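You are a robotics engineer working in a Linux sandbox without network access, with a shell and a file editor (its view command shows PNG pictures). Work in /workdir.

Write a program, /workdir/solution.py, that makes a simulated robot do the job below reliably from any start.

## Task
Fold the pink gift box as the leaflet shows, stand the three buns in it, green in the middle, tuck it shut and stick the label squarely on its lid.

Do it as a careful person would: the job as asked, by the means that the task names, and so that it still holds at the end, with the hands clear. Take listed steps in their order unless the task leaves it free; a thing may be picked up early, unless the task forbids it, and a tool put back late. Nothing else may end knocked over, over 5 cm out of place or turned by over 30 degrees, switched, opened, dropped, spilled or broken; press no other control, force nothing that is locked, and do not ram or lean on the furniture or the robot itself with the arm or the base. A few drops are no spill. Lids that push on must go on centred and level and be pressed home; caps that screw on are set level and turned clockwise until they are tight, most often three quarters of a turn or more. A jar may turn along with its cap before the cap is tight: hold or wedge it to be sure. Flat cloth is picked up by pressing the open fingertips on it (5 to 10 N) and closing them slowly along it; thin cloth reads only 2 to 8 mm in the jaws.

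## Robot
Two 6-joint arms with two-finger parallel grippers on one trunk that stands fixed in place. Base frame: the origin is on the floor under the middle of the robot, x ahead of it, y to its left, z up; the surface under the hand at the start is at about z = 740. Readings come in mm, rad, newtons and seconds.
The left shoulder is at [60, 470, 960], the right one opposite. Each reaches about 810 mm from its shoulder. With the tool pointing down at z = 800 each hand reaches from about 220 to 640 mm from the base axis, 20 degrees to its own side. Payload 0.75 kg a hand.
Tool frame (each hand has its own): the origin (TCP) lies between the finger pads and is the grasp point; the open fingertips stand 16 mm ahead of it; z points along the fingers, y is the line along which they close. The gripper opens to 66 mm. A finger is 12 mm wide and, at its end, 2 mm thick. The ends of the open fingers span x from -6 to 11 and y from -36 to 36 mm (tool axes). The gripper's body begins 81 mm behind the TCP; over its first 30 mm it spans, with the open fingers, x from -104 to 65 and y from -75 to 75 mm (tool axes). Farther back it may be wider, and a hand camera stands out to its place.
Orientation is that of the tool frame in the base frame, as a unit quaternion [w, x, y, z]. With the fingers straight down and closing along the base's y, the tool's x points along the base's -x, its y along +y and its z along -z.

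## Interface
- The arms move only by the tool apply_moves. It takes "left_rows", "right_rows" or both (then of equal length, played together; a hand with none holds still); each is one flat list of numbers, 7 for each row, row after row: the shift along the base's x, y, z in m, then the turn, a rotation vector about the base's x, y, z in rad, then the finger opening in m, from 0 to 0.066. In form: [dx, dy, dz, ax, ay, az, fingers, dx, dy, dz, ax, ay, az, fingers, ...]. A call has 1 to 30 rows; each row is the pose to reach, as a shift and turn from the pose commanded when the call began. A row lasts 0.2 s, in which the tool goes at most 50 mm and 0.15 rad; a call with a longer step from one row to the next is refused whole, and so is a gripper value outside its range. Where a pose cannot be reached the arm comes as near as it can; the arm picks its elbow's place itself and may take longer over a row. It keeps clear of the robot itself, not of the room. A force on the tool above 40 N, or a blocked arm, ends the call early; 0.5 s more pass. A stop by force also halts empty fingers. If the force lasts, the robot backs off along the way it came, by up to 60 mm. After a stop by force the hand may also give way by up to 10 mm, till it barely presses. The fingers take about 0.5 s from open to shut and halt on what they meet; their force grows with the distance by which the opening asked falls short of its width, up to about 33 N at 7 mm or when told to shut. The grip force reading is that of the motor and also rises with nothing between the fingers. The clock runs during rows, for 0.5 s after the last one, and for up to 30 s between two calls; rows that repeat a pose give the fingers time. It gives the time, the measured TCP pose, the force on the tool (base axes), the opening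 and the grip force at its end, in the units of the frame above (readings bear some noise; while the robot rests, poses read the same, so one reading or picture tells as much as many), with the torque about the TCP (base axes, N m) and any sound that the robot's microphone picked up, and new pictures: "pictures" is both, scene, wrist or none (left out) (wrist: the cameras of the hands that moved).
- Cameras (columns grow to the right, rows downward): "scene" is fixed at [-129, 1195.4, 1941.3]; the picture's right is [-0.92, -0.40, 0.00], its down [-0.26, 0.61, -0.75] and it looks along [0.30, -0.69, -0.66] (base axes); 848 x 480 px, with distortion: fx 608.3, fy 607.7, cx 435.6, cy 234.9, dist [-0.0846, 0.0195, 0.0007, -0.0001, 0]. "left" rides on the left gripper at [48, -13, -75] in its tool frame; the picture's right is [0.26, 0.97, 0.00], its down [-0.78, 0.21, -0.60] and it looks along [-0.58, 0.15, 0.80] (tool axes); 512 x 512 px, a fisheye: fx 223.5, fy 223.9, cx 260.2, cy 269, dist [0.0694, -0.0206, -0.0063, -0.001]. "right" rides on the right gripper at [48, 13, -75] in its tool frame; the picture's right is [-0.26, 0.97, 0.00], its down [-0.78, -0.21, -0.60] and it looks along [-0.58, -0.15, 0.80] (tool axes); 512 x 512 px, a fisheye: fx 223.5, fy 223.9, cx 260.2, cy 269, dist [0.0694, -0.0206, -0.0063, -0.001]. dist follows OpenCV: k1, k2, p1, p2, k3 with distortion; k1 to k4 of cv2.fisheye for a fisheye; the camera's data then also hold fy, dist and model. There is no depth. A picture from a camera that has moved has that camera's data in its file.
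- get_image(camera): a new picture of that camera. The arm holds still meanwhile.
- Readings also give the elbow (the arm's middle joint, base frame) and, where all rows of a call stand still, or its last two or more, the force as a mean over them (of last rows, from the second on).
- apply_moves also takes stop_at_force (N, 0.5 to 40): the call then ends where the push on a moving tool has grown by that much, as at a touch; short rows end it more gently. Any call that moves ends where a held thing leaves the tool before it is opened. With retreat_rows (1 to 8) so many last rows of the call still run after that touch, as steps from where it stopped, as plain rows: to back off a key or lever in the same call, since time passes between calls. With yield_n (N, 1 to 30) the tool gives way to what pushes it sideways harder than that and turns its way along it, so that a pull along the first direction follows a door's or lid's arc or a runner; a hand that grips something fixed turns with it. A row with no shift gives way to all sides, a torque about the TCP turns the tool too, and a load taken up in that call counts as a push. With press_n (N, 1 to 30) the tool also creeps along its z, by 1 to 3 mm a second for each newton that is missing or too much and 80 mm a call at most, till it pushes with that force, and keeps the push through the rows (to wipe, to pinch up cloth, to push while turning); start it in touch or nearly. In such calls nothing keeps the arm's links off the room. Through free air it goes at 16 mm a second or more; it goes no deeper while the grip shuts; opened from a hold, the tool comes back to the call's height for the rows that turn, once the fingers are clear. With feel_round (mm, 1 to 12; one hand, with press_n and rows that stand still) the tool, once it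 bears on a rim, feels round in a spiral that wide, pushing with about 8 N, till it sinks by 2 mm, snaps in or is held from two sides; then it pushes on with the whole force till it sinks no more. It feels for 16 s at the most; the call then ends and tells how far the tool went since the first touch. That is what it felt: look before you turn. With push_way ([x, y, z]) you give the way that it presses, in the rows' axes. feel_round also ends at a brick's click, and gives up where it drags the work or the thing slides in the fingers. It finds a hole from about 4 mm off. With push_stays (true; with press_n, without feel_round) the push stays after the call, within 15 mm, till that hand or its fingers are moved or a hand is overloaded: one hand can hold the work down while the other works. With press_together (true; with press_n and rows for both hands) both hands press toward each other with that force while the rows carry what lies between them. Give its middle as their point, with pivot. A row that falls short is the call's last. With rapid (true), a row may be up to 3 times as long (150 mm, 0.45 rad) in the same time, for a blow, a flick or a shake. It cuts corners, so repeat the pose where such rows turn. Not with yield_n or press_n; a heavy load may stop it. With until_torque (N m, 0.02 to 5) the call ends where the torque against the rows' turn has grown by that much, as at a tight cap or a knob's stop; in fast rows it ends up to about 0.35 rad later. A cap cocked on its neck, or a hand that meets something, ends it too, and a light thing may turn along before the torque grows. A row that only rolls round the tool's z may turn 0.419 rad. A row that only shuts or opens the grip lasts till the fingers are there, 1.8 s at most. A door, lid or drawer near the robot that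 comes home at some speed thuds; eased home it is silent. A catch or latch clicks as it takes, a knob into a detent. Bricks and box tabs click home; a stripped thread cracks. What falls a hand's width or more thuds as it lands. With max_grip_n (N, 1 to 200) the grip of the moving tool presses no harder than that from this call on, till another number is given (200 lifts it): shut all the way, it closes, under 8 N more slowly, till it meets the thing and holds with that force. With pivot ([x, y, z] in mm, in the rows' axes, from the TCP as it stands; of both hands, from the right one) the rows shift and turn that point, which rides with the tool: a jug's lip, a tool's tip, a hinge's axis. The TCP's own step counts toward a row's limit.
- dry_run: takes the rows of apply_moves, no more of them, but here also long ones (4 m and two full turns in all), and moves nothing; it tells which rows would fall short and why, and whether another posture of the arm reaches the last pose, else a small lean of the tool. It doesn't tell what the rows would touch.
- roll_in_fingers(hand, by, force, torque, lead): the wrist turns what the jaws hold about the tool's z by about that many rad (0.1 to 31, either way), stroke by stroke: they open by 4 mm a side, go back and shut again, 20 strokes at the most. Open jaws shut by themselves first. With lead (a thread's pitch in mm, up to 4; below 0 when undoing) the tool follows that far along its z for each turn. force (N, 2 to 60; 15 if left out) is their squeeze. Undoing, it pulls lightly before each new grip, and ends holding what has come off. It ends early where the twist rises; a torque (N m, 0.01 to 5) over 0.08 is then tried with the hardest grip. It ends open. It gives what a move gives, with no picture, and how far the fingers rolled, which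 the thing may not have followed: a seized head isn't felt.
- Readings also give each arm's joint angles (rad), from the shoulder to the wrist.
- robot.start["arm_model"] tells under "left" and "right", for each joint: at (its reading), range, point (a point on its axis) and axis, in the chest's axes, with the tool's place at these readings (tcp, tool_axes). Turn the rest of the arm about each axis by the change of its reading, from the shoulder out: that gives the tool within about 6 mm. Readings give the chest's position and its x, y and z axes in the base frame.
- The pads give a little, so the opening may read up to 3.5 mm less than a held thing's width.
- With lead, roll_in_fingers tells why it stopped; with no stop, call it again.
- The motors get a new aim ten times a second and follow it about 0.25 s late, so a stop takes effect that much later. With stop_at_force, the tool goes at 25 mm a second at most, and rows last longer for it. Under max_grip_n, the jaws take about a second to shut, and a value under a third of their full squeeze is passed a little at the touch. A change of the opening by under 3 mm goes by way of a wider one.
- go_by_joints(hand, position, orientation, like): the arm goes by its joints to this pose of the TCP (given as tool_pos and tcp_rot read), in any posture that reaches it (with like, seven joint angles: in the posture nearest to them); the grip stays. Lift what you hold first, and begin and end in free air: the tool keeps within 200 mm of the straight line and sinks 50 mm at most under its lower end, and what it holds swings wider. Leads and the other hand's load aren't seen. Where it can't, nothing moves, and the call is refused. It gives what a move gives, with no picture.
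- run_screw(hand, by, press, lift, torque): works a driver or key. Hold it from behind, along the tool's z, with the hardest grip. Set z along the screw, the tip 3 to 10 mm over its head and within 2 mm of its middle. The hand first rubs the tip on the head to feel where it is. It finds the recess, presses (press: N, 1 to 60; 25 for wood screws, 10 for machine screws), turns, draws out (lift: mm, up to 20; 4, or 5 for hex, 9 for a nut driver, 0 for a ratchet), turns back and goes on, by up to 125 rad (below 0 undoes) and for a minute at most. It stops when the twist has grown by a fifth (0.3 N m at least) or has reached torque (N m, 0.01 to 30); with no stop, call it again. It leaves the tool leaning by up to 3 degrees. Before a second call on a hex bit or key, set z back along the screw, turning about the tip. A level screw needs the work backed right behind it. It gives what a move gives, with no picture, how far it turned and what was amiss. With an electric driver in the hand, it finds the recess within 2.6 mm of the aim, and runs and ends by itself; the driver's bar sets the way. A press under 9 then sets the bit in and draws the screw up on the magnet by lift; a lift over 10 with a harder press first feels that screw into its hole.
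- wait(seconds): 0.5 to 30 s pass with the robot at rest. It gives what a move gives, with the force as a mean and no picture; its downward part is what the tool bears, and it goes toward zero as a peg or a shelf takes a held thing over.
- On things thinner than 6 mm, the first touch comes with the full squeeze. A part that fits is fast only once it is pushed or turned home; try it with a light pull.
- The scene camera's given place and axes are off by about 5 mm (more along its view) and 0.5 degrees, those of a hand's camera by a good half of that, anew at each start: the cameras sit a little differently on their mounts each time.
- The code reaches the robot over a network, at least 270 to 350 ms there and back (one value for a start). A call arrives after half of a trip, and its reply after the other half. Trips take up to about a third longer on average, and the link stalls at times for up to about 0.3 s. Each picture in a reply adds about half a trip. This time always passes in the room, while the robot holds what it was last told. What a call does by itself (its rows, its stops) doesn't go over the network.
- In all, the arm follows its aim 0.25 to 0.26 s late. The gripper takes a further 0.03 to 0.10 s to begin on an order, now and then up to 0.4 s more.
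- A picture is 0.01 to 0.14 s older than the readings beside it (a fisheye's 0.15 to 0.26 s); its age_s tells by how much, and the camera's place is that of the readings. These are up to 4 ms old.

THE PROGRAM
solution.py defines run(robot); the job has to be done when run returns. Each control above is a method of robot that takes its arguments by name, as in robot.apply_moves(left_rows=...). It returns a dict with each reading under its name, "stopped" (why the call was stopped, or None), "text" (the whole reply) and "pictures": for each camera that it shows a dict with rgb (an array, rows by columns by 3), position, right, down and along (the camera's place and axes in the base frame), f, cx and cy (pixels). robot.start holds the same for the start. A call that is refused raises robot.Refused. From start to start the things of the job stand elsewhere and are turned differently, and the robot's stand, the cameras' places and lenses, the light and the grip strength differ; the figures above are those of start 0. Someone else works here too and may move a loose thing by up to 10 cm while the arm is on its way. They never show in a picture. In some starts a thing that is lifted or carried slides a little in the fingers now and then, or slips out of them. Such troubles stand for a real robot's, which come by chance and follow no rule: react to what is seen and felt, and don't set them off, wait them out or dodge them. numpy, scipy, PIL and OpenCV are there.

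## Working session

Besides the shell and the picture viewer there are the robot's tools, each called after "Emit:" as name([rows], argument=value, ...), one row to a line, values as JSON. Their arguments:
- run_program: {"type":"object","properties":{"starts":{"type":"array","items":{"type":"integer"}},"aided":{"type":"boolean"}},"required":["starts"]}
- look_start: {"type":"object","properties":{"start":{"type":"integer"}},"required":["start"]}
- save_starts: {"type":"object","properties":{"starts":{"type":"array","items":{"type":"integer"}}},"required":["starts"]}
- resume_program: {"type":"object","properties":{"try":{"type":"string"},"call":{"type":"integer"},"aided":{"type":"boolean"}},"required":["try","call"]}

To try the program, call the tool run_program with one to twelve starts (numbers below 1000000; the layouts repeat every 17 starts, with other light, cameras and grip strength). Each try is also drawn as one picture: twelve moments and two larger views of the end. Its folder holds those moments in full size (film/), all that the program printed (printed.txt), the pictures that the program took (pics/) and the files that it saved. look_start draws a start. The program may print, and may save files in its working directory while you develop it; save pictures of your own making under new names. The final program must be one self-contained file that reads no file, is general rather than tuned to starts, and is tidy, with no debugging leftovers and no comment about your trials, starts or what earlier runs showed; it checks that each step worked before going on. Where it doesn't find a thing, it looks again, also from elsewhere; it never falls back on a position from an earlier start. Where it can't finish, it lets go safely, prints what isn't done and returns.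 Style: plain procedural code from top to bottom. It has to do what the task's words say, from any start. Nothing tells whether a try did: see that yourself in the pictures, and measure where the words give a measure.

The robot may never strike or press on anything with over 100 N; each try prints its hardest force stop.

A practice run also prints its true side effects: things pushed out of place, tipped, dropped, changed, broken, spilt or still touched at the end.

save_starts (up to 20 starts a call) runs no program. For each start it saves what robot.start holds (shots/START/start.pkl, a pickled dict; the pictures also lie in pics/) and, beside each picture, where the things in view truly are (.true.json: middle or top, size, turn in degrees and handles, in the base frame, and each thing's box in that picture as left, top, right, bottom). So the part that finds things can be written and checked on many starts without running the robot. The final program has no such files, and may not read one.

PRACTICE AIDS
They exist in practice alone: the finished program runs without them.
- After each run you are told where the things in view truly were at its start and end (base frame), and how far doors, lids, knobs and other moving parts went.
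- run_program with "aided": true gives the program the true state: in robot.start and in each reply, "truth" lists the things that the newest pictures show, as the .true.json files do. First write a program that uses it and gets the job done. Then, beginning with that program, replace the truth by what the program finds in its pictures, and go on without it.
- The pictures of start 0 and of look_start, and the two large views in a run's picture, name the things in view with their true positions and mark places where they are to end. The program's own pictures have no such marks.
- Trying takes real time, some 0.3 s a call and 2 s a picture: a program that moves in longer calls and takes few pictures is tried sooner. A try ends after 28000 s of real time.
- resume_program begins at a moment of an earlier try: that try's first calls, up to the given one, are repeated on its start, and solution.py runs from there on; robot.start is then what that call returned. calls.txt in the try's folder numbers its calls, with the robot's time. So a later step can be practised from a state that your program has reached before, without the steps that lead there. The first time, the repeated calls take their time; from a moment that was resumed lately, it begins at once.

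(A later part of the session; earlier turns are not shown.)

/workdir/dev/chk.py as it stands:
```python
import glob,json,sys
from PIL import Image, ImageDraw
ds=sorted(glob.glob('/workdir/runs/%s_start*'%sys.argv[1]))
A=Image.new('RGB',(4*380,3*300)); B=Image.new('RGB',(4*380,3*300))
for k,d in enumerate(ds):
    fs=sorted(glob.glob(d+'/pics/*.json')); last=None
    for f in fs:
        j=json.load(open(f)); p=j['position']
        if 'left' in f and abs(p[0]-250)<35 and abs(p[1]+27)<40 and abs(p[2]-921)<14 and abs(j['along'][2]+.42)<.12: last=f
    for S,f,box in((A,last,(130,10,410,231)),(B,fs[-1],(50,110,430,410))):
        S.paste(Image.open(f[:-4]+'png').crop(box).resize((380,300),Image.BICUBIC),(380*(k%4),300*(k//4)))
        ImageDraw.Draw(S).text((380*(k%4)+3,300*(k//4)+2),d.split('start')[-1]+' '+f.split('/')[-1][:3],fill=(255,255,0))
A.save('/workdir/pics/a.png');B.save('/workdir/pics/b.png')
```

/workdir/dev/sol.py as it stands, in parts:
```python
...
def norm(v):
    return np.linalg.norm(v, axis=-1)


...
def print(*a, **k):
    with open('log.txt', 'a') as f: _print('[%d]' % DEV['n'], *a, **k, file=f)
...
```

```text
truly, at the start (base frame, mm): pink gift box middle [363.0, 11.0, 741.0], turned -58.0 degrees; purple cased bun middle [266.0, 315.0, 759.0], turned -114.0 degrees; green cased bun middle [395.0, 295.0, 759.0], turned -13.0 degrees; purple cased bun middle [519.0, 283.0, 759.0], turned 43.0 degrees; order label middle [502.0, -403.0, 815.0], turned -58.0 degrees; pink gift box left lid wing middle [437.0, 192.0, 741.0], turned to 0.0 degrees (shut 90.0, open 0.0); pink gift box front wall middle [295.0, -32.0, 741.0], turned to 0.0 degrees (shut 90.0, open 0.0); pink gift box left back ear middle [364.0, 157.0, 741.0], turned to 0.0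 degrees (shut 90.0, open 0.0); pink gift box right front ear middle [361.0, -135.0, 741.0], turned to -0.0 degrees (shut 90.0, open 0.0); pink gift box right outer wall middle [433.0, -101.0, 741.0], turned to -0.0 degrees (shut 90.0, open 0.0); pink gift box back wall middle [431.0, 54.0, 741.0], turned to -0.0 degrees (shut 90.0, open 0.0); pink gift box right wall top middle [451.0, -128.0, 741.0], turned to -0.0 degrees (shut 90.0, open 0.0); pink gift box right back ear middle [495.0, -50.0, 741.0], turned to 0.0 degrees (shut 90.0, open 0.0); pink gift box tuck flap middle [561.0, 137.0, 741.0], turned to -0.0 degrees (shut 90.0, open 0.0); pink gift box lid middle [498.0, 96.0, 741.0], turned to -0.0 degrees (shut 90.0, open 0.0); pink gift box left inner wall middle [258.0, 177.0, 741.0], turned to -0.0 degrees (shut 90.0, open 0.0)
truly, at the end (base frame, mm): order label middle [351.0, -38.0, 799.0], turned -73.0 degrees; label feeder middle [543.0, -377.0, 777.0], turned -58.0 degrees; pink gift box right wall top middle [366.0, -96.0, 800.0], turned to 86.1 degrees (shut 90.0, open 0.0); pink gift box left wall top middle [309.0, 96.0, 799.0], turned to 92.5 degrees (shut 90.0, open 0.0); pink gift box right front ear middle [336.0, -105.0, 771.0], turned to 89.4 degrees (shut 90.0, open 0.0); pink gift box right outer wall middle [367.0, -99.0, 771.0], turned to 89.5 degrees (shut 90.0, open 0.0); pink gift box right inner wall middle [365.0, -92.0, 772.0], turned to 93.2 degrees (shut 90.0, open 0.0); pink gift box left outer wall middle [308.0, 99.0, 771.0], turned to 89.5 degrees (shut 90.0, open 0.0); pink gift box right lid wing middle [365.0, -88.0, 776.0], turned to 89.0 degrees (shut 90.0, open 0.0); pink gift box left inner wall middle [310.0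, 92.0, 771.0], turned to 86.7 degrees (shut 90.0, open 0.0); pink gift box left lid wing middle [312.0, 89.0, 776.0], turned to 89.7 degrees (shut 90.0, open 0.0); pink gift box left front ear middle [279.0, 87.0, 771.0], turned to 89.4 degrees (shut 90.0, open 0.0); pink gift box front wall middle [286.0, -15.0, 770.0], turned to 85.5 degrees (shut 90.0, open 0.0); pink gift box lid middle [338.0, 0.0, 797.0], turned to 91.3 degrees (shut 90.0, open 0.0); pink gift box tuck flap middle [290.0, -14.0, 769.0], turned to 88.1 degrees (shut 90.0, open 0.0); pink gift box back wall middle [386.0, 15.0, 771.0], turned to 91.3 degrees (shut 90.0, open 0.0)
truly, parts that move: pink gift box left lid wing turns from 90 (shut) to 0 (open) degrees: 0 at the start, -10.7 to 151.7 on the way, 89.7 at the end; pink gift box front wall turns from 90 (shut) to 0 (open) degrees: 0 at the start, 0 to 148.6 on the way, 85.5 at the end; pink gift box left back ear turns from 90 (shut) to 0 (open) degrees: 0 at the start, -16.9 to 138.7 on the way, 89.5 at the end; pink gift box right front ear turns from 90 (shut) to 0 (open) degrees: -0 at the start, -28.2 to 140 on the way, 89.4 at the end; pink gift box right outer wall turns from 90 (shut) to 0 (open) degrees: -0 at the start, -0.7 to 93.2 on the way, 89.5 at the end; pink gift box back wall turns from 90 (shut) to 0 (open) degrees: -0 at the start, -0.2 to 143.6 on the way, 91.3 at the end; pink gift box right wall top turns from 90 (shut) to 0 (open) degrees: -0 at the start, -0 to 97.6 on the way, 86.1 at the end; pink gift box right back ear turns from 90 (shut) to 0 (open) degrees: 0 at the start, -4.6 to 133.7 on the way, 89.5 at the end

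start 130: the program ran to its end; ended at 1198 s after 475 calls; force stops 0; side effects: none; picture: runs/097_start130/film.png
truly, at the start (base frame, mm): pink gift box middle [353.0, -25.0, 741.0], turned -116.0 degrees; purple cased bun middle [320.0, 222.0, 759.0], turned -67.0 degrees; green cased bun middle [539.0, 208.0, 759.0], turned -63.0 degrees; purple cased bun middle [427.0, 380.0, 759.0], turned 7.0 degrees; order label middle [294.0, -323.0, 815.0], turned -107.0 degrees; pink gift box right front ear middle [228.0, -100.0, 741.0], turned to -0.0 degrees (shut 90.0, open 0.0); pink gift box front wall middle [280.0, 10.0, 741.0], turned to 0.0 degrees (shut 90.0, open 0.0); pink gift box right outer wall middle [295.0, -144.0, 741.0], turned to -0.0 degrees (shut 90.0, open 0.0); pink gift box right wall top middle [281.0, -173.0, 741.0], turned to -0.0 degrees (shut 90.0, open 0.0); pink gift box right back ear middle [371.0, -169.0, 741.0], turned to 0.0 degrees (shut 90.0, open 0.0); pink gift box right inner wall middle [267.0, -201.0, 741.0], turned to -0.0 degrees (shut 90.0, open 0.0); pink gift box back wall middle [425.0, -60.0, 741.0], turned to -0.0 degrees (shut 90.0, open 0.0); pink gift box left front ear middle [335.0, 120.0, 741.0], turned to -0.0 degrees (shut 90.0, open 0.0); pink gift box left outer wall middle [410.0, 94.0, 741.0], turned to -0.0 degrees (shut 90.0, open 0.0); pink gift box right lid wing middle [447.0, -196.0, 741.0], turned to 0.0 degrees (shut 90.0, open 0.0); pink gift box lid middle [496.0, -94.0, 741.0], turned to -0.0 degrees (shut 90.0, open 0.0)
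truly, at the end (base frame, mm): order label middle [357.0, -52.0, 799.0], turned -75.0 degrees; label feeder middle [340.0, -338.0, 777.0], turned -107.0 degrees; pink gift box right wall top middle [372.0, -107.0, 800.0], turned to 89.2 degrees (shut 90.0, open 0.0); pink gift box right front ear middle [342.0, -115.0, 770.0], turned to 89.4 degrees (shut 90.0, open 0.0); pink gift box left wall top middle [316.0, 86.0, 799.0], turned to 91.8 degrees (shut 90.0, open 0.0); pink gift box right outer wall middle [373.0, -110.0, 771.0], turned to 89.5 degrees (shut 90.0, open 0.0); pink gift box right inner wall middle [371.0, -103.0, 771.0], turned to 90.1 degrees (shut 90.0, open 0.0); pink gift box right lid wing middle [370.0, -99.0, 776.0], turned to 90.1 degrees (shut 90.0, open 0.0); pink gift box left outer wall middle [315.0, 89.0, 771.0], turned to 89.5 degrees (shut 90.0, open 0.0); pink gift box left inner wall middle [317.0, 82.0, 771.0], turned to 87.5 degrees (shut 90.0, open 0.0); pink gift box left lid wing middle [319.0, 78.0, 776.0], turned to 88.9 degrees (shut 90.0, open 0.0); pink gift box left front ear middle [287.0, 77.0, 770.0], turned to 89.4 degrees (shut 90.0, open 0.0); pink gift box front wall middle [293.0, -26.0, 770.0], turned to 86.4 degrees (shut 90.0, open 0.0); pink gift box tuck flap middle [297.0, -24.0, 769.0], turned to 88.2 degrees (shut 90.0, open 0.0); pink gift box lid middle [344.0, -11.0, 797.0], turned to 91.3 degrees (shut 90.0, open 0.0); pink gift box back wall middle [393.0, 3.0, 771.0], turned to 91.3 degrees (shut 90.0, open 0.0)
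truly, parts that move: pink gift box right front ear turns from 90 (shut) to 0 (open) degrees: -0 at the start, -30.7 to 143 on the way, 89.4 at the end; pink gift box front wall turns from 90 (shut) to 0 (open) degrees: 0 at the start, 0 to 149.2 on the way, 86.4 at the end; pink gift box right outer wall turns from 90 (shut) to 0 (open) degrees: -0 at the start, -0.8 to 93.1 on the way, 89.5 at the end; pink gift box right wall top turns from 90 (shut) to 0 (open) degrees: -0 at the start, -0 to 98 on the way, 89.2 at the end; pink gift box right back ear turns from 90 (shut) to 0 (open) degrees: 0 at the start, -3.2 to 134.8 on the way, 89.4 at the end; pink gift box right inner wall turns from 90 (shut) to 0 (open) degrees: -0 at the start, -0.1 to 109.5 on the way, 90.1 at the end; pink gift box back wall turns from 90 (shut) to 0 (open) degrees: -0 at the start, -0.1 to 143.3 on the way, 91.3 at the end; pink gift box left front ear turns from 90 (shut) to 0 (open) degrees: -0 at the start, -30.7 to 142.3 on the way, 89.4 at the end
Trouble: a bun is no longer where it was

start 131: the program ran to its end; ended at 1144 s after 445 calls; force stops 0; side effects: none; picture: runs/097_start131/film.png
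truly, at the start (base frame, mm): pink gift box middle [348.0, 46.0, 741.0], turned -92.0 degrees; purple cased bun middle [249.0, 354.0, 759.0], turned -103.0 degrees; green cased bun middle [384.0, 368.0, 759.0], turned -31.0 degrees; purple cased bun middle [484.0, 258.0, 759.0], turned 42.0 degrees; order label middle [466.0, -341.0, 815.0], turned -102.0 degrees; pink gift box left inner wall middle [355.0, 243.0, 741.0], turned to -0.0 degrees (shut 90.0, open 0.0); pink gift box left wall top middle [354.0, 211.0, 741.0], turned to -0.0 degrees (shut 90.0, open 0.0); pink gift box right front ear middle [264.0, -73.0, 741.0], turned to -0.0 degrees (shut 90.0, open 0.0); pink gift box front wall middle [268.0, 49.0, 741.0], turned to 0.0 degrees (shut 90.0, open 0.0); pink gift box right outer wall middle [343.0, -86.0, 741.0], turned to -0.0 degrees (shut 90.0, open 0.0); pink gift box left outer wall middle [353.0, 179.0, 741.0], turned to -0.0 degrees (shut 90.0, open 0.0); pink gift box right wall top middle [342.0, -118.0, 741.0], turned to -0.0 degrees (shut 90.0, open 0.0); pink gift box left back ear middle [431.0, 166.0, 741.0], turned to 0.0 degrees (shut 90.0, open 0.0); pink gift box right inner wall middle [341.0, -150.0, 741.0], turned to -0.0 degrees (shut 90.0, open 0.0); pink gift box left front ear middle [273.0, 172.0, 741.0], turned to -0.0 degrees (shut 90.0, open 0.0); pink gift box right back ear middle [422.0, -79.0, 741.0], turned to 0.0 degrees (shut 90.0, open 0.0)
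truly, at the end (base frame, mm): order label middle [352.0, -34.0, 799.0], turned -74.0 degrees; label feeder middle [513.0, -350.0, 777.0], turned -102.0 degrees; pink gift box left wall top middle [310.0, 101.0, 799.0], turned to 92.5 degrees (shut 90.0, open 0.0); pink gift box right wall top middle [367.0, -92.0, 800.0], turned to 87.5 degrees (shut 90.0, open 0.0); pink gift box right front ear middle [337.0, -100.0, 771.0], turned to 89.4 degrees (shut 90.0, open 0.0); pink gift box left outer wall middle [309.0, 104.0, 771.0], turned to 89.5 degrees (shut 90.0, open 0.0); pink gift box left inner wall middle [311.0, 97.0, 771.0], turned to 86.8 degrees (shut 90.0, open 0.0); pink gift box left lid wing middle [314.0, 94.0, 776.0], turned to 89.6 degrees (shut 90.0, open 0.0); pink gift box right outer wall middle [368.0, -95.0, 771.0], turned to 89.5 degrees (shut 90.0, open 0.0); pink gift box right inner wall middle [366.0, -88.0, 772.0], turned to 91.8 degrees (shut 90.0, open 0.0); pink gift box right lid wing middle [366.0, -84.0, 776.0], turned to 88.9 degrees (shut 90.0, open 0.0); pink gift box front wall middle [287.0, -10.0, 770.0], turned to 85.3 degrees (shut 90.0, open 0.0); pink gift box lid middle [339.0, 5.0, 797.0], turned to 91.8 degrees (shut 90.0, open 0.0); pink gift box tuck flap middle [292.0, -9.0, 769.0], turned to 87.6 degrees (shut 90.0, open 0.0); pink gift box back wall middle [388.0, 19.0, 771.0], turned to 90.8 degrees (shut 90.0, open 0.0)
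truly, parts that move: pink gift box left inner wall turns from 90 (shut) to 0 (open) degrees: -0 at the start, -0 to 109.3 on the way, 86.8 at the end; pink gift box left wall top turns from 90 (shut) to 0 (open) degrees: -0 at the start, -0.3 to 94.1 on the way, 92.5 at the end; pink gift box right front ear turns from 90 (shut) to 0 (open) degrees: -0 at the start, -28.6 to 140.6 on the way, 89.4 at the end; pink gift box front wall turns from 90 (shut) to 0 (open) degrees: 0 at the start, 0 to 148.7 on the way, 85.3 at the end; pink gift box right outer wall turns from 90 (shut) to 0 (open) degrees: -0 at the start, -0.2 to 92.9 on the way, 89.5 at the end; pink gift box left outer wall turns from 90 (shut) to 0 (open) degrees: -0 at the start, -0.1 to 90.4 on the way, 89.5 at the end; pink gift box right wall top turns from 90 (shut) to 0 (open) degrees: -0 at the start, -0 to 97.7 on the way, 87.5 at the end; pink gift box left back ear turns from 90 (shut) to 0 (open) degrees: 0 at the start, -16.2 to 143 on the way, 89.4 at the end
Trouble: a bun is no longer where it was

start 132: the program ran to its end; ended at 1113 s after 443 calls; force stops 0; side effects: none; picture: runs/097_start132/film.png
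truly, at the start (base frame, mm): pink gift box middle [329.0, -10.0, 741.0], turned -91.0 degrees; purple cased bun middle [317.0, 340.0, 759.0], turned -96.0 degrees; green cased bun middle [407.0, 286.0, 759.0], turned -58.0 degrees; purple cased bun middle [541.0, 355.0, 759.0], turned 31.0 degrees; order label middle [541.0, -348.0, 815.0], turned -105.0 degrees; pink gift box left inner wall middle [333.0, 186.0, 741.0], turned to -0.0 degrees (shut 90.0, open 0.0); pink gift box left wall top middle [333.0, 155.0, 741.0], turned to -0.0 degrees (shut 90.0, open 0.0); pink gift box left outer wall middle [332.0, 123.0, 741.0], turned to -0.0 degrees (shut 90.0, open 0.0); pink gift box left back ear middle [411.0, 111.0, 741.0], turned to 0.0 degrees (shut 90.0, open 0.0); pink gift box front wall middle [249.0, -8.0, 741.0], turned to 0.0 degrees (shut 90.0, open 0.0); pink gift box left front ear middle [253.0, 114.0, 741.0], turned to -0.0 degrees (shut 90.0, open 0.0); pink gift box right front ear middle [248.0, -131.0, 741.0], turned to -0.0 degrees (shut 90.0, open 0.0); pink gift box left lid wing middle [491.0, 100.0, 741.0], turned to 0.0 degrees (shut 90.0, open 0.0); pink gift box back wall middle [410.0, -12.0, 741.0], turned to -0.0 degrees (shut 90.0, open 0.0); pink gift box right outer wall middle [327.0, -142.0, 741.0], turned to -0.0 degrees (shut 90.0, open 0.0); pink gift box right wall top middle [326.0, -175.0, 741.0], turned to -0.0 degrees (shut 90.0, open 0.0)
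truly, at the end (base frame, mm): order label middle [353.0, -44.0, 799.0], turned -76.0 degrees; pink gift box right wall top middle [369.0, -105.0, 800.0], turned to 85.9 degrees (shut 90.0, open 0.0); pink gift box right front ear middle [339.0, -112.0, 770.0], turned to 89.4 degrees (shut 90.0, open 0.0); pink gift box left wall top middle [317.0, 89.0, 799.0], turned to 92.8 degrees (shut 90.0, open 0.0); pink gift box right outer wall middle [370.0, -108.0, 771.0], turned to 89.5 degrees (shut 90.0, open 0.0); pink gift box right inner wall middle [368.0, -101.0, 772.0], turned to 93.4 degrees (shut 90.0, open 0.0); pink gift box right lid wing middle [368.0, -97.0, 776.0], turned to 89.0 degrees (shut 90.0, open 0.0); pink gift box left outer wall middle [316.0, 92.0, 771.0], turned to 89.5 degrees (shut 90.0, open 0.0); pink gift box left inner wall middle [318.0, 85.0, 771.0], turned to 86.5 degrees (shut 90.0, open 0.0); pink gift box left lid wing middle [320.0, 82.0, 776.0], turned to 89.7 degrees (shut 90.0, open 0.0); pink gift box left front ear middle [287.0, 81.0, 770.0], turned to 89.4 degrees (shut 90.0, open 0.0); label feeder middle [587.0, -360.0, 777.0], turned -105.0 degrees; pink gift box front wall middle [291.0, -21.0, 770.0], turned to 86.3 degrees (shut 90.0, open 0.0); pink gift box tuck flap middle [296.0, -20.0, 769.0], turned to 88.0 degrees (shut 90.0, open 0.0); pink gift box lid middle [343.0, -8.0, 797.0], turned to 91.5 degrees (shut 90.0, open 0.0); pink gift box back wall middle [392.0, 5.0, 771.0], turned to 91.2 degrees (shut 90.0, open 0.0)
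truly, parts that move: pink gift box left inner wall turns from 90 (shut) to 0 (open) degrees: -0 at the start, -0 to 107.7 on the way, 86.5 at the end; pink gift box left wall top turns from 90 (shut) to 0 (open) degrees: -0 at the start, -0.2 to 94.3 on the way, 92.8 at the end; pink gift box left outer wall turns from 90 (shut) to 0 (open) degrees: -0 at the start, -0.1 to 90.4 on the way, 89.5 at the end; pink gift box left back ear turns from 90 (shut) to 0 (open) degrees: 0 at the start, -16.8 to 142.5 on the way, 89.5 at the end; pink gift box front wall turns from 90 (shut) to 0 (open) degrees: 0 at the start, 0 to 149.4 on the way, 86.3 at the end; pink gift box left front ear turns from 90 (shut) to 0 (open) degrees: -0 at the start, -31.6 to 142.8 on the way, 89.4 at the end; pink gift box right front ear turns from 90 (shut) to 0 (open) degrees: -0 at the start, -31.6 to 142.3 on the way, 89.4 at the end; pink gift box left lid wing turns from 90 (shut) to 0 (open) degrees: 0 at the start, -10.4 to 152.4 on the way, 89.7 at the end
Trouble: a bun is no longer where it was

start 133: the program ran to its end; ended at 1107 s after 421 calls; force stops 0; side effects: none; picture: runs/097_start133/film.png
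truly, at the start (base frame, mm): pink gift box middle [381.0, -13.0, 741.0], turned -84.0 degrees; purple cased bun middle [249.0, 345.0, 759.0], turned -76.0 degrees; green cased bun middle [286.0, 241.0, 759.0], turned -73.0 degrees; purple cased bun middle [504.0, 379.0, 759.0], turned -22.0 degrees; order label middle [528.0, -334.0, 815.0], turned -82.0 degrees; pink gift box front wall middle [302.0, -21.0, 741.0], turned to 0.0 degrees (shut 90.0, open 0.0); pink gift box right front ear middle [316.0, -143.0, 741.0], turned to -0.0 degrees (shut 90.0, open 0.0); pink gift box left inner wall middle [359.0, 183.0, 741.0], turned to -0.0 degrees (shut 90.0, open 0.0); pink gift box right outer wall middle [396.0, -144.0, 741.0], turned to -0.0 degrees (shut 90.0, open 0.0); pink gift box left wall top middle [363.0, 151.0, 741.0], turned to -0.0 degrees (shut 90.0, open 0.0); pink gift box right wall top middle [400.0, -176.0, 741.0], turned to -0.0 degrees (shut 90.0, open 0.0); pink gift box left front ear middle [289.0, 100.0, 741.0], turned to -0.0 degrees (shut 90.0, open 0.0); pink gift box left outer wall middle [367.0, 119.0, 741.0], turned to -0.0 degrees (shut 90.0, open 0.0); pink gift box right inner wall middle [403.0, -208.0, 741.0], turned to -0.0 degrees (shut 90.0, open 0.0); pink gift box back wall middle [461.0, -4.0, 741.0], turned to -0.0 degrees (shut 90.0, open 0.0); pink gift box right back ear middle [473.0, -125.0, 741.0], turned to 0.0 degrees (shut 90.0, open 0.0)
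truly, at the end (base frame, mm): order label middle [357.0, -41.0, 799.0], turned -72.0 degrees; pink gift box left wall top middle [312.0, 93.0, 799.0], turned to 91.2 degrees (shut 90.0, open 0.0); pink gift box right wall top middle [373.0, -97.0, 800.0], turned to 87.5 degrees (shut 90.0, open 0.0); pink gift box right front ear middle [344.0, -107.0, 771.0], turned to 89.4 degrees (shut 90.0, open 0.0); pink gift box left outer wall middle [311.0, 97.0, 771.0], turned to 89.5 degrees (shut 90.0, open 0.0); label feeder middle [576.0, -327.0, 777.0], turned -82.0 degrees; pink gift box left inner wall middle [313.0, 90.0, 771.0], turned to 88.1 degrees (shut 90.0, open 0.0); pink gift box right outer wall middle [374.0, -101.0, 771.0], turned to 89.5 degrees (shut 90.0, open 0.0); pink gift box left lid wing middle [315.0, 86.0, 776.0], turned to 88.9 degrees (shut 90.0, open 0.0); pink gift box right inner wall middle [372.0, -94.0, 772.0], turned to 91.8 degrees (shut 90.0, open 0.0); pink gift box left front ear middle [282.0, 84.0, 771.0], turned to 89.4 degrees (shut 90.0, open 0.0); pink gift box right lid wing middle [372.0, -90.0, 776.0], turned to 89.4 degrees (shut 90.0, open 0.0); pink gift box front wall middle [291.0, -18.0, 770.0], turned to 85.9 degrees (shut 90.0, open 0.0); pink gift box tuck flap middle [296.0, -17.0, 769.0], turned to 88.1 degrees (shut 90.0, open 0.0); pink gift box lid middle [343.0, -2.0, 797.0], turned to 91.3 degrees (shut 90.0, open 0.0); pink gift box back wall middle [391.0, 14.0, 771.0], turned to 91.3 degrees (shut 90.0, open 0.0)
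truly, parts that move: pink gift box front wall turns from 90 (shut) to 0 (open) degrees: 0 at the start, 0 to 148.9 on the way, 85.9 at the end; pink gift box right front ear turns from 90 (shut) to 0 (open) degrees: -0 at the start, -29.5 to 141.8 on the way, 89.4 at the end; pink gift box left inner wall turns from 90 (shut) to 0 (open) degrees: -0 at the start, -0 to 109.4 on the way, 88.1 at the end; pink gift box right outer wall turns from 90 (shut) to 0 (open) degrees: -0 at the start, -0.2 to 93.3 on the way, 89.5 at the end; pink gift box left wall top turns from 90 (shut) to 0 (open) degrees: -0 at the start, -0 to 92.6 on the way, 91.2 at the end; pink gift box right wall top turns from 90 (shut) to 0 (open) degrees: -0 at the start, -0 to 97.6 on the way, 87.5 at the end; pink gift box left front ear turns from 90 (shut) to 0 (open) degrees: -0 at the start, -29.5 to 143.2 on the way, 89.4 at the end; pink gift box left outer wall turns from 90 (shut) to 0 (open) degrees: -0 at the start, -0.1 to 90.3 on the way, 89.5 at the end

start 134: the program ran to its end; ended at 1170 s after 457 calls; force stops 0; side effects: none; picture: runs/097_start134/film.png
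truly, at the start (base frame, mm): pink gift box middle [316.0, 14.0, 741.0], turned -55.0 degrees; purple cased bun middle [288.0, 375.0, 759.0], turned -80.0 degrees; green cased bun middle [317.0, 277.0, 759.0], turned -20.0 degrees; purple cased bun middle [577.0, 263.0, 759.0], turned 27.0 degrees; order label middle [319.0, -397.0, 815.0], turned -125.0 degrees; pink gift box right outer wall middle [392.0, -94.0, 741.0], turned to -0.0 degrees (shut 90.0, open 0.0); pink gift box right front ear middle [322.0, -131.0, 741.0], turned to -0.0 degrees (shut 90.0, open 0.0); pink gift box right wall top middle [411.0, -120.0, 741.0], turned to -0.0 degrees (shut 90.0, open 0.0); pink gift box front wall middle [250.0, -32.0, 741.0], turned to 0.0 degrees (shut 90.0, open 0.0); pink gift box right back ear middle [451.0, -40.0, 741.0], turned to 0.0 degrees (shut 90.0, open 0.0); pink gift box right inner wall middle [429.0, -146.0, 741.0], turned to -0.0 degrees (shut 90.0, open 0.0); pink gift box back wall middle [381.0, 61.0, 741.0], turned to -0.0 degrees (shut 90.0, open 0.0); pink gift box right lid wing middle [511.0, 14.0, 741.0], turned to 0.0 degrees (shut 90.0, open 0.0); pink gift box lid middle [446.0, 107.0, 741.0], turned to -0.0 degrees (shut 90.0, open 0.0); pink gift box left lid wing middle [380.0, 199.0, 741.0], turned to 0.0 degrees (shut 90.0, open 0.0); pink gift box left front ear middle [180.0, 68.0, 741.0], turned to -0.0 degrees (shut 90.0, open 0.0)
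truly, at the end (base frame, mm): order label middle [345.0, -51.0, 799.0], turned -75.0 degrees; label feeder middle [358.0, -424.0, 777.0], turned -125.0 degrees; pink gift box right wall top middle [361.0, -110.0, 800.0], turned to 86.2 degrees (shut 90.0, open 0.0); pink gift box right front ear middle [331.0, -119.0, 771.0], turned to 89.4 degrees (shut 90.0, open 0.0); pink gift box left wall top middle [306.0, 83.0, 800.0], turned to 90.1 degrees (shut 90.0, open 0.0); pink gift box right outer wall middle [362.0, -113.0, 771.0], turned to 89.5 degrees (shut 90.0, open 0.0); pink gift box right inner wall middle [360.0, -107.0, 772.0], turned to 93.1 degrees (shut 90.0, open 0.0); pink gift box right lid wing middle [360.0, -102.0, 776.0], turned to 89.4 degrees (shut 90.0, open 0.0); pink gift box left outer wall middle [306.0, 86.0, 771.0], turned to 89.5 degrees (shut 90.0, open 0.0); pink gift box left inner wall middle [307.0, 79.0, 771.0], turned to 89.2 degrees (shut 90.0, open 0.0); pink gift box left lid wing middle [310.0, 75.0, 776.0], turned to 89.6 degrees (shut 90.0, open 0.0); pink gift box left front ear middle [276.0, 74.0, 771.0], turned to 89.4 degrees (shut 90.0, open 0.0); pink gift box front wall middle [282.0, -28.0, 770.0], turned to 85.2 degrees (shut 90.0, open 0.0); pink gift box lid middle [334.0, -14.0, 797.0], turned to 91.9 degrees (shut 90.0, open 0.0); pink gift box tuck flap middle [287.0, -27.0, 769.0], turned to 87.5 degrees (shut 90.0, open 0.0); pink gift box back wall middle [383.0, 0.0, 771.0], turned to 90.8 degrees (shut 90.0, open 0.0)
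truly, parts that move: pink gift box right outer wall turns from 90 (shut) to 0 (open) degrees: -0 at the start, -0.8 to 93.2 on the way, 89.5 at the end; pink gift box right front ear turns from 90 (shut) to 0 (open) degrees: -0 at the start, -30.3 to 142.4 on the way, 89.4 at the end; pink gift box right wall top turns from 90 (shut) to 0 (open) degrees: -0 at the start, -0 to 97.6 on the way, 86.2 at the end; pink gift box front wall turns from 90 (shut) to 0 (open) degrees: 0 at the start, 0 to 149.2 on the way, 85.2 at the end; pink gift box right back ear turns from 90 (shut) to 0 (open) degrees: 0 at the start, -6.1 to 132.5 on the way, 89.4 at the end; pink gift box right inner wall turns from 90 (shut) to 0 (open) degrees: -0 at the start, -0.1 to 108.5 on the way, 93.1 at the end; pink gift box back wall turns from 90 (shut) to 0 (open) degrees: -0 at the start, -0 to 144.1 on the way, 90.8 at the end; pink gift box right lid wing turns from 90 (shut) to 0 (open) degrees: 0 at the start, -0.3 to 151.4 on the way, 89.4 at the end
Trouble: a bun is no longer where it was

start 135: the program ran to its end; ended at 1207 s after 487 calls; force stops 0; side effects: none; picture: runs/097_start135/film.png
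truly, at the start (base frame, mm): pink gift box middle [331.0, -31.0, 741.0], turned -71.0 degrees; purple cased bun middle [354.0, 236.0, 759.0], turned -57.0 degrees; green cased bun middle [393.0, 341.0, 759.0], turned -76.0 degrees; purple cased bun middle [631.0, 200.0, 759.0], turned 44.0 degrees; order label middle [357.0, -342.0, 815.0], turned -115.0 degrees; pink gift box left lid wing middle [446.0, 127.0, 741.0], turned to 0.0 degrees (shut 90.0, open 0.0); pink gift box left inner wall middle [268.0, 155.0, 741.0], turned to -0.0 degrees (shut 90.0, open 0.0); pink gift box left back ear middle [366.0, 110.0, 741.0], turned to 0.0 degrees (shut 90.0, open 0.0); pink gift box left wall top middle [278.0, 125.0, 741.0], turned to -0.0 degrees (shut 90.0, open 0.0); pink gift box left outer wall middle [288.0, 95.0, 741.0], turned to -0.0 degrees (shut 90.0, open 0.0); pink gift box front wall middle [254.0, -56.0, 741.0], turned to 0.0 degrees (shut 90.0, open 0.0); pink gift box right front ear middle [295.0, -172.0, 741.0], turned to -0.0 degrees (shut 90.0, open 0.0); pink gift box right outer wall middle [373.0, -156.0, 741.0], turned to -0.0 degrees (shut 90.0, open 0.0); pink gift box left front ear middle [217.0, 60.0, 741.0], turned to -0.0 degrees (shut 90.0, open 0.0); pink gift box lid middle [482.0, 20.0, 741.0], turned to -0.0 degrees (shut 90.0, open 0.0); pink gift box back wall middle [407.0, -5.0, 741.0], turned to -0.0 degrees (shut 90.0, open 0.0)
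truly, at the end (base frame, mm): order label middle [362.0, -41.0, 799.0], turned -77.0 degrees; label feeder middle [401.0, -362.0, 777.0], turned -115.0 degrees; pink gift box left wall top middle [325.0, 96.0, 800.0], turned to 87.4 degrees (shut 90.0, open 0.0); pink gift box right wall top middle [374.0, -99.0, 800.0], turned to 89.5 degrees (shut 90.0, open 0.0); pink gift box right front ear middle [343.0, -106.0, 771.0], turned to 89.4 degrees (shut 90.0, open 0.0); pink gift box left outer wall middle [324.0, 99.0, 771.0], turned to 89.5 degrees (shut 90.0, open 0.0); pink gift box left inner wall middle [326.0, 92.0, 772.0], turned to 91.8 degrees (shut 90.0, open 0.0); pink gift box left lid wing middle [328.0, 88.0, 776.0], turned to 89.0 degrees (shut 90.0, open 0.0); pink gift box right outer wall middle [374.0, -102.0, 771.0], turned to 89.5 degrees (shut 90.0, open 0.0); pink gift box left front ear middle [295.0, 88.0, 771.0], turned to 89.4 degrees (shut 90.0, open 0.0); pink gift box right inner wall middle [373.0, -95.0, 771.0], turned to 89.8 degrees (shut 90.0, open 0.0); pink gift box right lid wing middle [373.0, -91.0, 776.0], turned to 89.3 degrees (shut 90.0, open 0.0); pink gift box front wall middle [297.0, -15.0, 770.0], turned to 85.2 degrees (shut 90.0, open 0.0); pink gift box lid middle [350.0, -1.0, 797.0], turned to 91.5 degrees (shut 90.0, open 0.0); pink gift box tuck flap middle [302.0, -13.0, 769.0], turned to 88.0 degrees (shut 90.0, open 0.0); pink gift box back wall middle [399.0, 11.0, 771.0], turned to 91.2 degrees (shut 90.0, open 0.0)
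truly, parts that move: pink gift box left lid wing turns from 90 (shut) to 0 (open) degrees: 0 at the start, -10.1 to 151.2 on the way, 89 at the end; pink gift box left inner wall turns from 90 (shut) to 0 (open) degrees: -0 at the start, -0 to 109 on the way, 91.8 at the end; pink gift box left back ear turns from 90 (shut) to 0 (open) degrees: 0 at the start, -16.4 to 142.8 on the way, 89.4 at the end; pink gift box left wall top turns from 90 (shut) to 0 (open) degrees: -0 at the start, -0.4 to 96.4 on the way, 87.4 at the end; pink gift box left outer wall turns from 90 (shut) to 0 (open) degrees: -0 at the start, -0.1 to 90.4 on the way, 89.5 at the end; pink gift box front wall turns from 90 (shut) to 0 (open) degrees: 0 at the start, 0 to 148.4 on the way, 85.2 at the end; pink gift box right front ear turns from 90 (shut) to 0 (open) degrees: -0 at the start, -27.8 to 144 on the way, 89.4 at the end; pink gift box right outer wall turns from 90 (shut) to 0 (open) degrees: -0 at the start, -1.1 to 93.2 on the way, 89.5 at the end
Trouble: the arm stopped: stopped in row 2 (left hand): the held thing left the tool; the commanded pose is now the measured one
```

```bash
cd /workdir; python3 dev/chk.py 097; python3 - <<'E'
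import numpy as np
d={124:((343,-52,-76),(332,-13),(305,87),(358,-113)),
125:((346,-48,-76),(337,-10),(310,90),(364,-110)),
126:((360,-60,-74),(349,-21),(318,78),(379,-120)),
127:((363,-50,-74),(350,-14),(319,85),(379,-113)),
128:((362,-52,-74),(351,-15),(322,85),(379,-114)),
129:((351,-38,-73),(338,0),(308,99),(367,-99)),
130:((357,-52,-75),(344,-11),(315,89),(373,-110)),
131:((352,-34,-74),(339,5),(309,104),(368,-95)),
132:((353,-44,-76),(343,-8),(316,92),(370,-108)),
133:((357,-41,-72),(343,-2),(311,97),(374,-101)),
134:((345,-51,-75),(334,-14),(306,86),(362,-113)),
135:((362,-41,-77),(350,-1),(324,99),(374,-102))}
for s,(l,m,a,b) in d.items():
    Y=np.subtract(a,b);Y=Y/np.linalg.norm(Y);X=np.array([Y[1],-Y[0]])
    o=np.subtract(l[:2],m)
    print(s,'X %.1f Y %.1f turn %.1f'%(o@X,o@Y,l[2]+90-np.degrees(np.arctan2(X[1],X[0]))))
E
sed -n '/^def pry/,/^def fold_front_wall/p' src/40_fold.py | head -120
```

```text
124 X 0.6 Y -40.5 turn -0.8
125 X -1.2 Y -39.0 turn -1.1
126 X -1.0 Y -40.5 turn -1.1
127 X 2.0 Y -38.2 turn -0.9
128 X 0.4 Y -38.6 turn 0.0
129 X 1.6 Y -40.1 turn 0.4
130 X 1.0 Y -43.0 turn -1.2
131 X 1.4 Y -41.1 turn -0.5
132 X 0.3 Y -37.4 turn -1.1
133 X 1.5 Y -41.4 turn 0.3
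134 X 0.6 Y -38.6 turn -0.7
135 X 2.0 Y -41.7 turn -1.0
def pry(hand, name, hinge, out, length, camera, angle):
    """Lever a flat panel up: one fingertip stands on its crease, the other grips its edge."""
    way, hinge = vec(cos(out), sin(out), 0), vec(*hinge, 0)
    outer = 1 if grip_axes(0, 0, camera)[:, 1] @ way > 0 else -1

    def at_edge(lean, off, z, down=0, inward=0):
        return at(hand, hinge + way * (length + off) + UP * z, grip_axes(out, lean, camera), length,
                  -UP * down - way * inward, outer)

    def on_crease(lean, inward=0):
        return dict(at(hand, hinge + UP * 2.4, grip_axes(out, lean, camera), length,
                       -UP * 12 - way * inward, -outer), gap=length - 20)

    for _ in range(3):
        if W["folds"][name] > 9:
            return
        arrive({hand: [at_edge(5, 6, 40), on_crease(0), on_crease(-angle)]})
        W["doubts"].add(name)
        move(hand, at_edge(5, 6, 8))
        move(hand, at_edge(5, 6, 3), at_edge(5, 5, 0), at_edge(5, 0, 0, 1, 3.5), at_edge(5, 0, 0, 3, 3.5),
             at_edge(2.2, 0, 0, 12, 3.5), speed=40)
        W[hand]["gap"] = length - 20
        move(hand, *[on_crease(lean, 3.5) for lean in (2.2, 2.2, 2.2, 1.2, 0.2)],
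             *[on_crease(-lean) for lean in np.linspace(3, angle, int(angle / 5))], max_grip_n=9)
        where(hand, "pried")  # DEV
        W[hand]["gap"] = length + 4
        wide = min(length + 12, 66)
        move(hand, at(hand, hinge + UP * 4, grip_axes(out, -angle, camera), wide, finger=-outer),
             at(hand, hinge + UP * 45, grip_axes(out, 5 - angle, camera), wide, finger=-outer), max_grip_n=200)
        W["folds"][name] = 0.43 * angle
        locate(hand)
    demand(name, 9)


def on_panel(hand, name, folds, point, R=None, gap=None, push=(0, 0, 0), finger=0):
    """A waypoint that rides on a panel of the left half, mirrored for the right hand."""
    shift, P = panel_frame(name, folds)
    return with_folds(hand, folds, at(hand, shift + P @ vec(*point), None if R is None else P @ R, gap, P @ vec(*push), finger))


def slide(place):
    """Drag the blank toward a place with both hands on its flat side panels."""
    def both(*steps):
        return {hand: [at(hand, (20, 125, z), grip_axes(0, 0, 150), 66, -force * UP) for z, force in steps]
                for hand in HANDS}

    arrive(both((60, 0)))
    move_both(both((10, 0), (3, 0), (2.5, 6)))
    paths, *steps = riding(place, lambda: both((2.5, 6)))
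    for step in steps:
        for hand, (point,) in step.items():
            paths[hand].append(dict(point, push=point["push"] + 2.4 * unit(point["p"] - paths[hand][-1]["p"])))
    for path in paths.values():
        path += [dict(path[-1], push=path[-1]["push"] * part) for part in (1, 1, 0.8, 0.6, 0.4, 0.2, 0, 0)]
    move_both(paths, speed=50)
    move_both(both((5, 0), (70, 0)))


def place_blank(place, far, turned):
    for _ in range(5):
        if not is_off(place, far, turned):
            return
        slide(place + 0.15 * (place - W["place"]))
        locate("left")
    if is_off(place, 2 * far, 2 * turned):
        raise Trouble("the blank does not slide into place")


# ---------------------------------------------------------------- the front and back walls
# A crease springs back by about 40 %, so each is bent far beyond square and held there for a while.

def on_wall(wall, angle, point, R, gap, most, force):
    """A pinch on a long wall. Beyond the angle `most` the hand stops turning, to stay off the table, and bears down."""
    shift, P = panel_frame(wall, {wall: angle})
    axes = panel_frame(wall, {wall: min(angle, most)})[1] @ R
    push = vec(-0.1 * np.sign(point[0]), 0, -1) * np.interp(angle, (105, most, most + 8), (0, 6, force))
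    return with_folds("left", {wall: angle}, at("left", shift + P @ point - UP * max(angle - most, 0) / 7, axes, gap, push))


def front_pinch(angle, gap=0, back=0):
    R = rz(-24) @ grip_axes(180, 90, 90)
    return on_wall("front wall", angle, vec(-91, 42, CARD / 2) - back * R[:, 2], R, gap, 134, 11)


def back_pinch(angle, gap=0, back=0):
    R = rz(-37) @ grip_axes(90, 90, 180)
    return on_wall("back wall", angle, vec(100 + 0.7 * back, 91 + 0.75 * back, CARD / 2), R, gap, 124, 10)


def ear_pinch(wall, ear, gap=0, back=0, finger=0):
    point = vec(74, 124, CARD / 2 - 2 * finger) + back * vec(0.9, 0.6, 0)
    return on_panel("left", "left back ear", {"back wall": wall, "left back ear": ear}, point,
                    rz(-38) @ grip_axes(90, 90, 180), gap, finger=finger)


def demand_card(hand, name):
    if not 1.0 < W["reply"][hand + "_finger_gap"] < 5.5:
        raise Trouble("the %s is not between the fingers" % name)


def swing(pinch, start, end, **options):
    move("left", *[pinch(a) for a in np.linspace(start, end, int(abs(end - start) / 4) + 2)[1:]], **options)


def crease_wall(pinch, wall, ear, start, peak):
    demand_card("left", wall)
    W["doubts"] |= {wall, "left " + ear}
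    swing(pinch, start, 128)
    swing(pinch, 128, peak, max_grip_n=10)
    rest(8)
    where("left", "over")  # DEV
    swing(pinch, peak, 128)
    swing(pinch, 128, 92, max_grip_n=200)
    W["folds"].update({wall: 87, "left " + ear: -8})


def scoop_front_wall():
    """Raise the pried front wall with a finger behind it, and pinch it."""
    angle = W["folds"]["front wall"]
    R = ry(-5) @ grip_axes(90, 24, 90)
```

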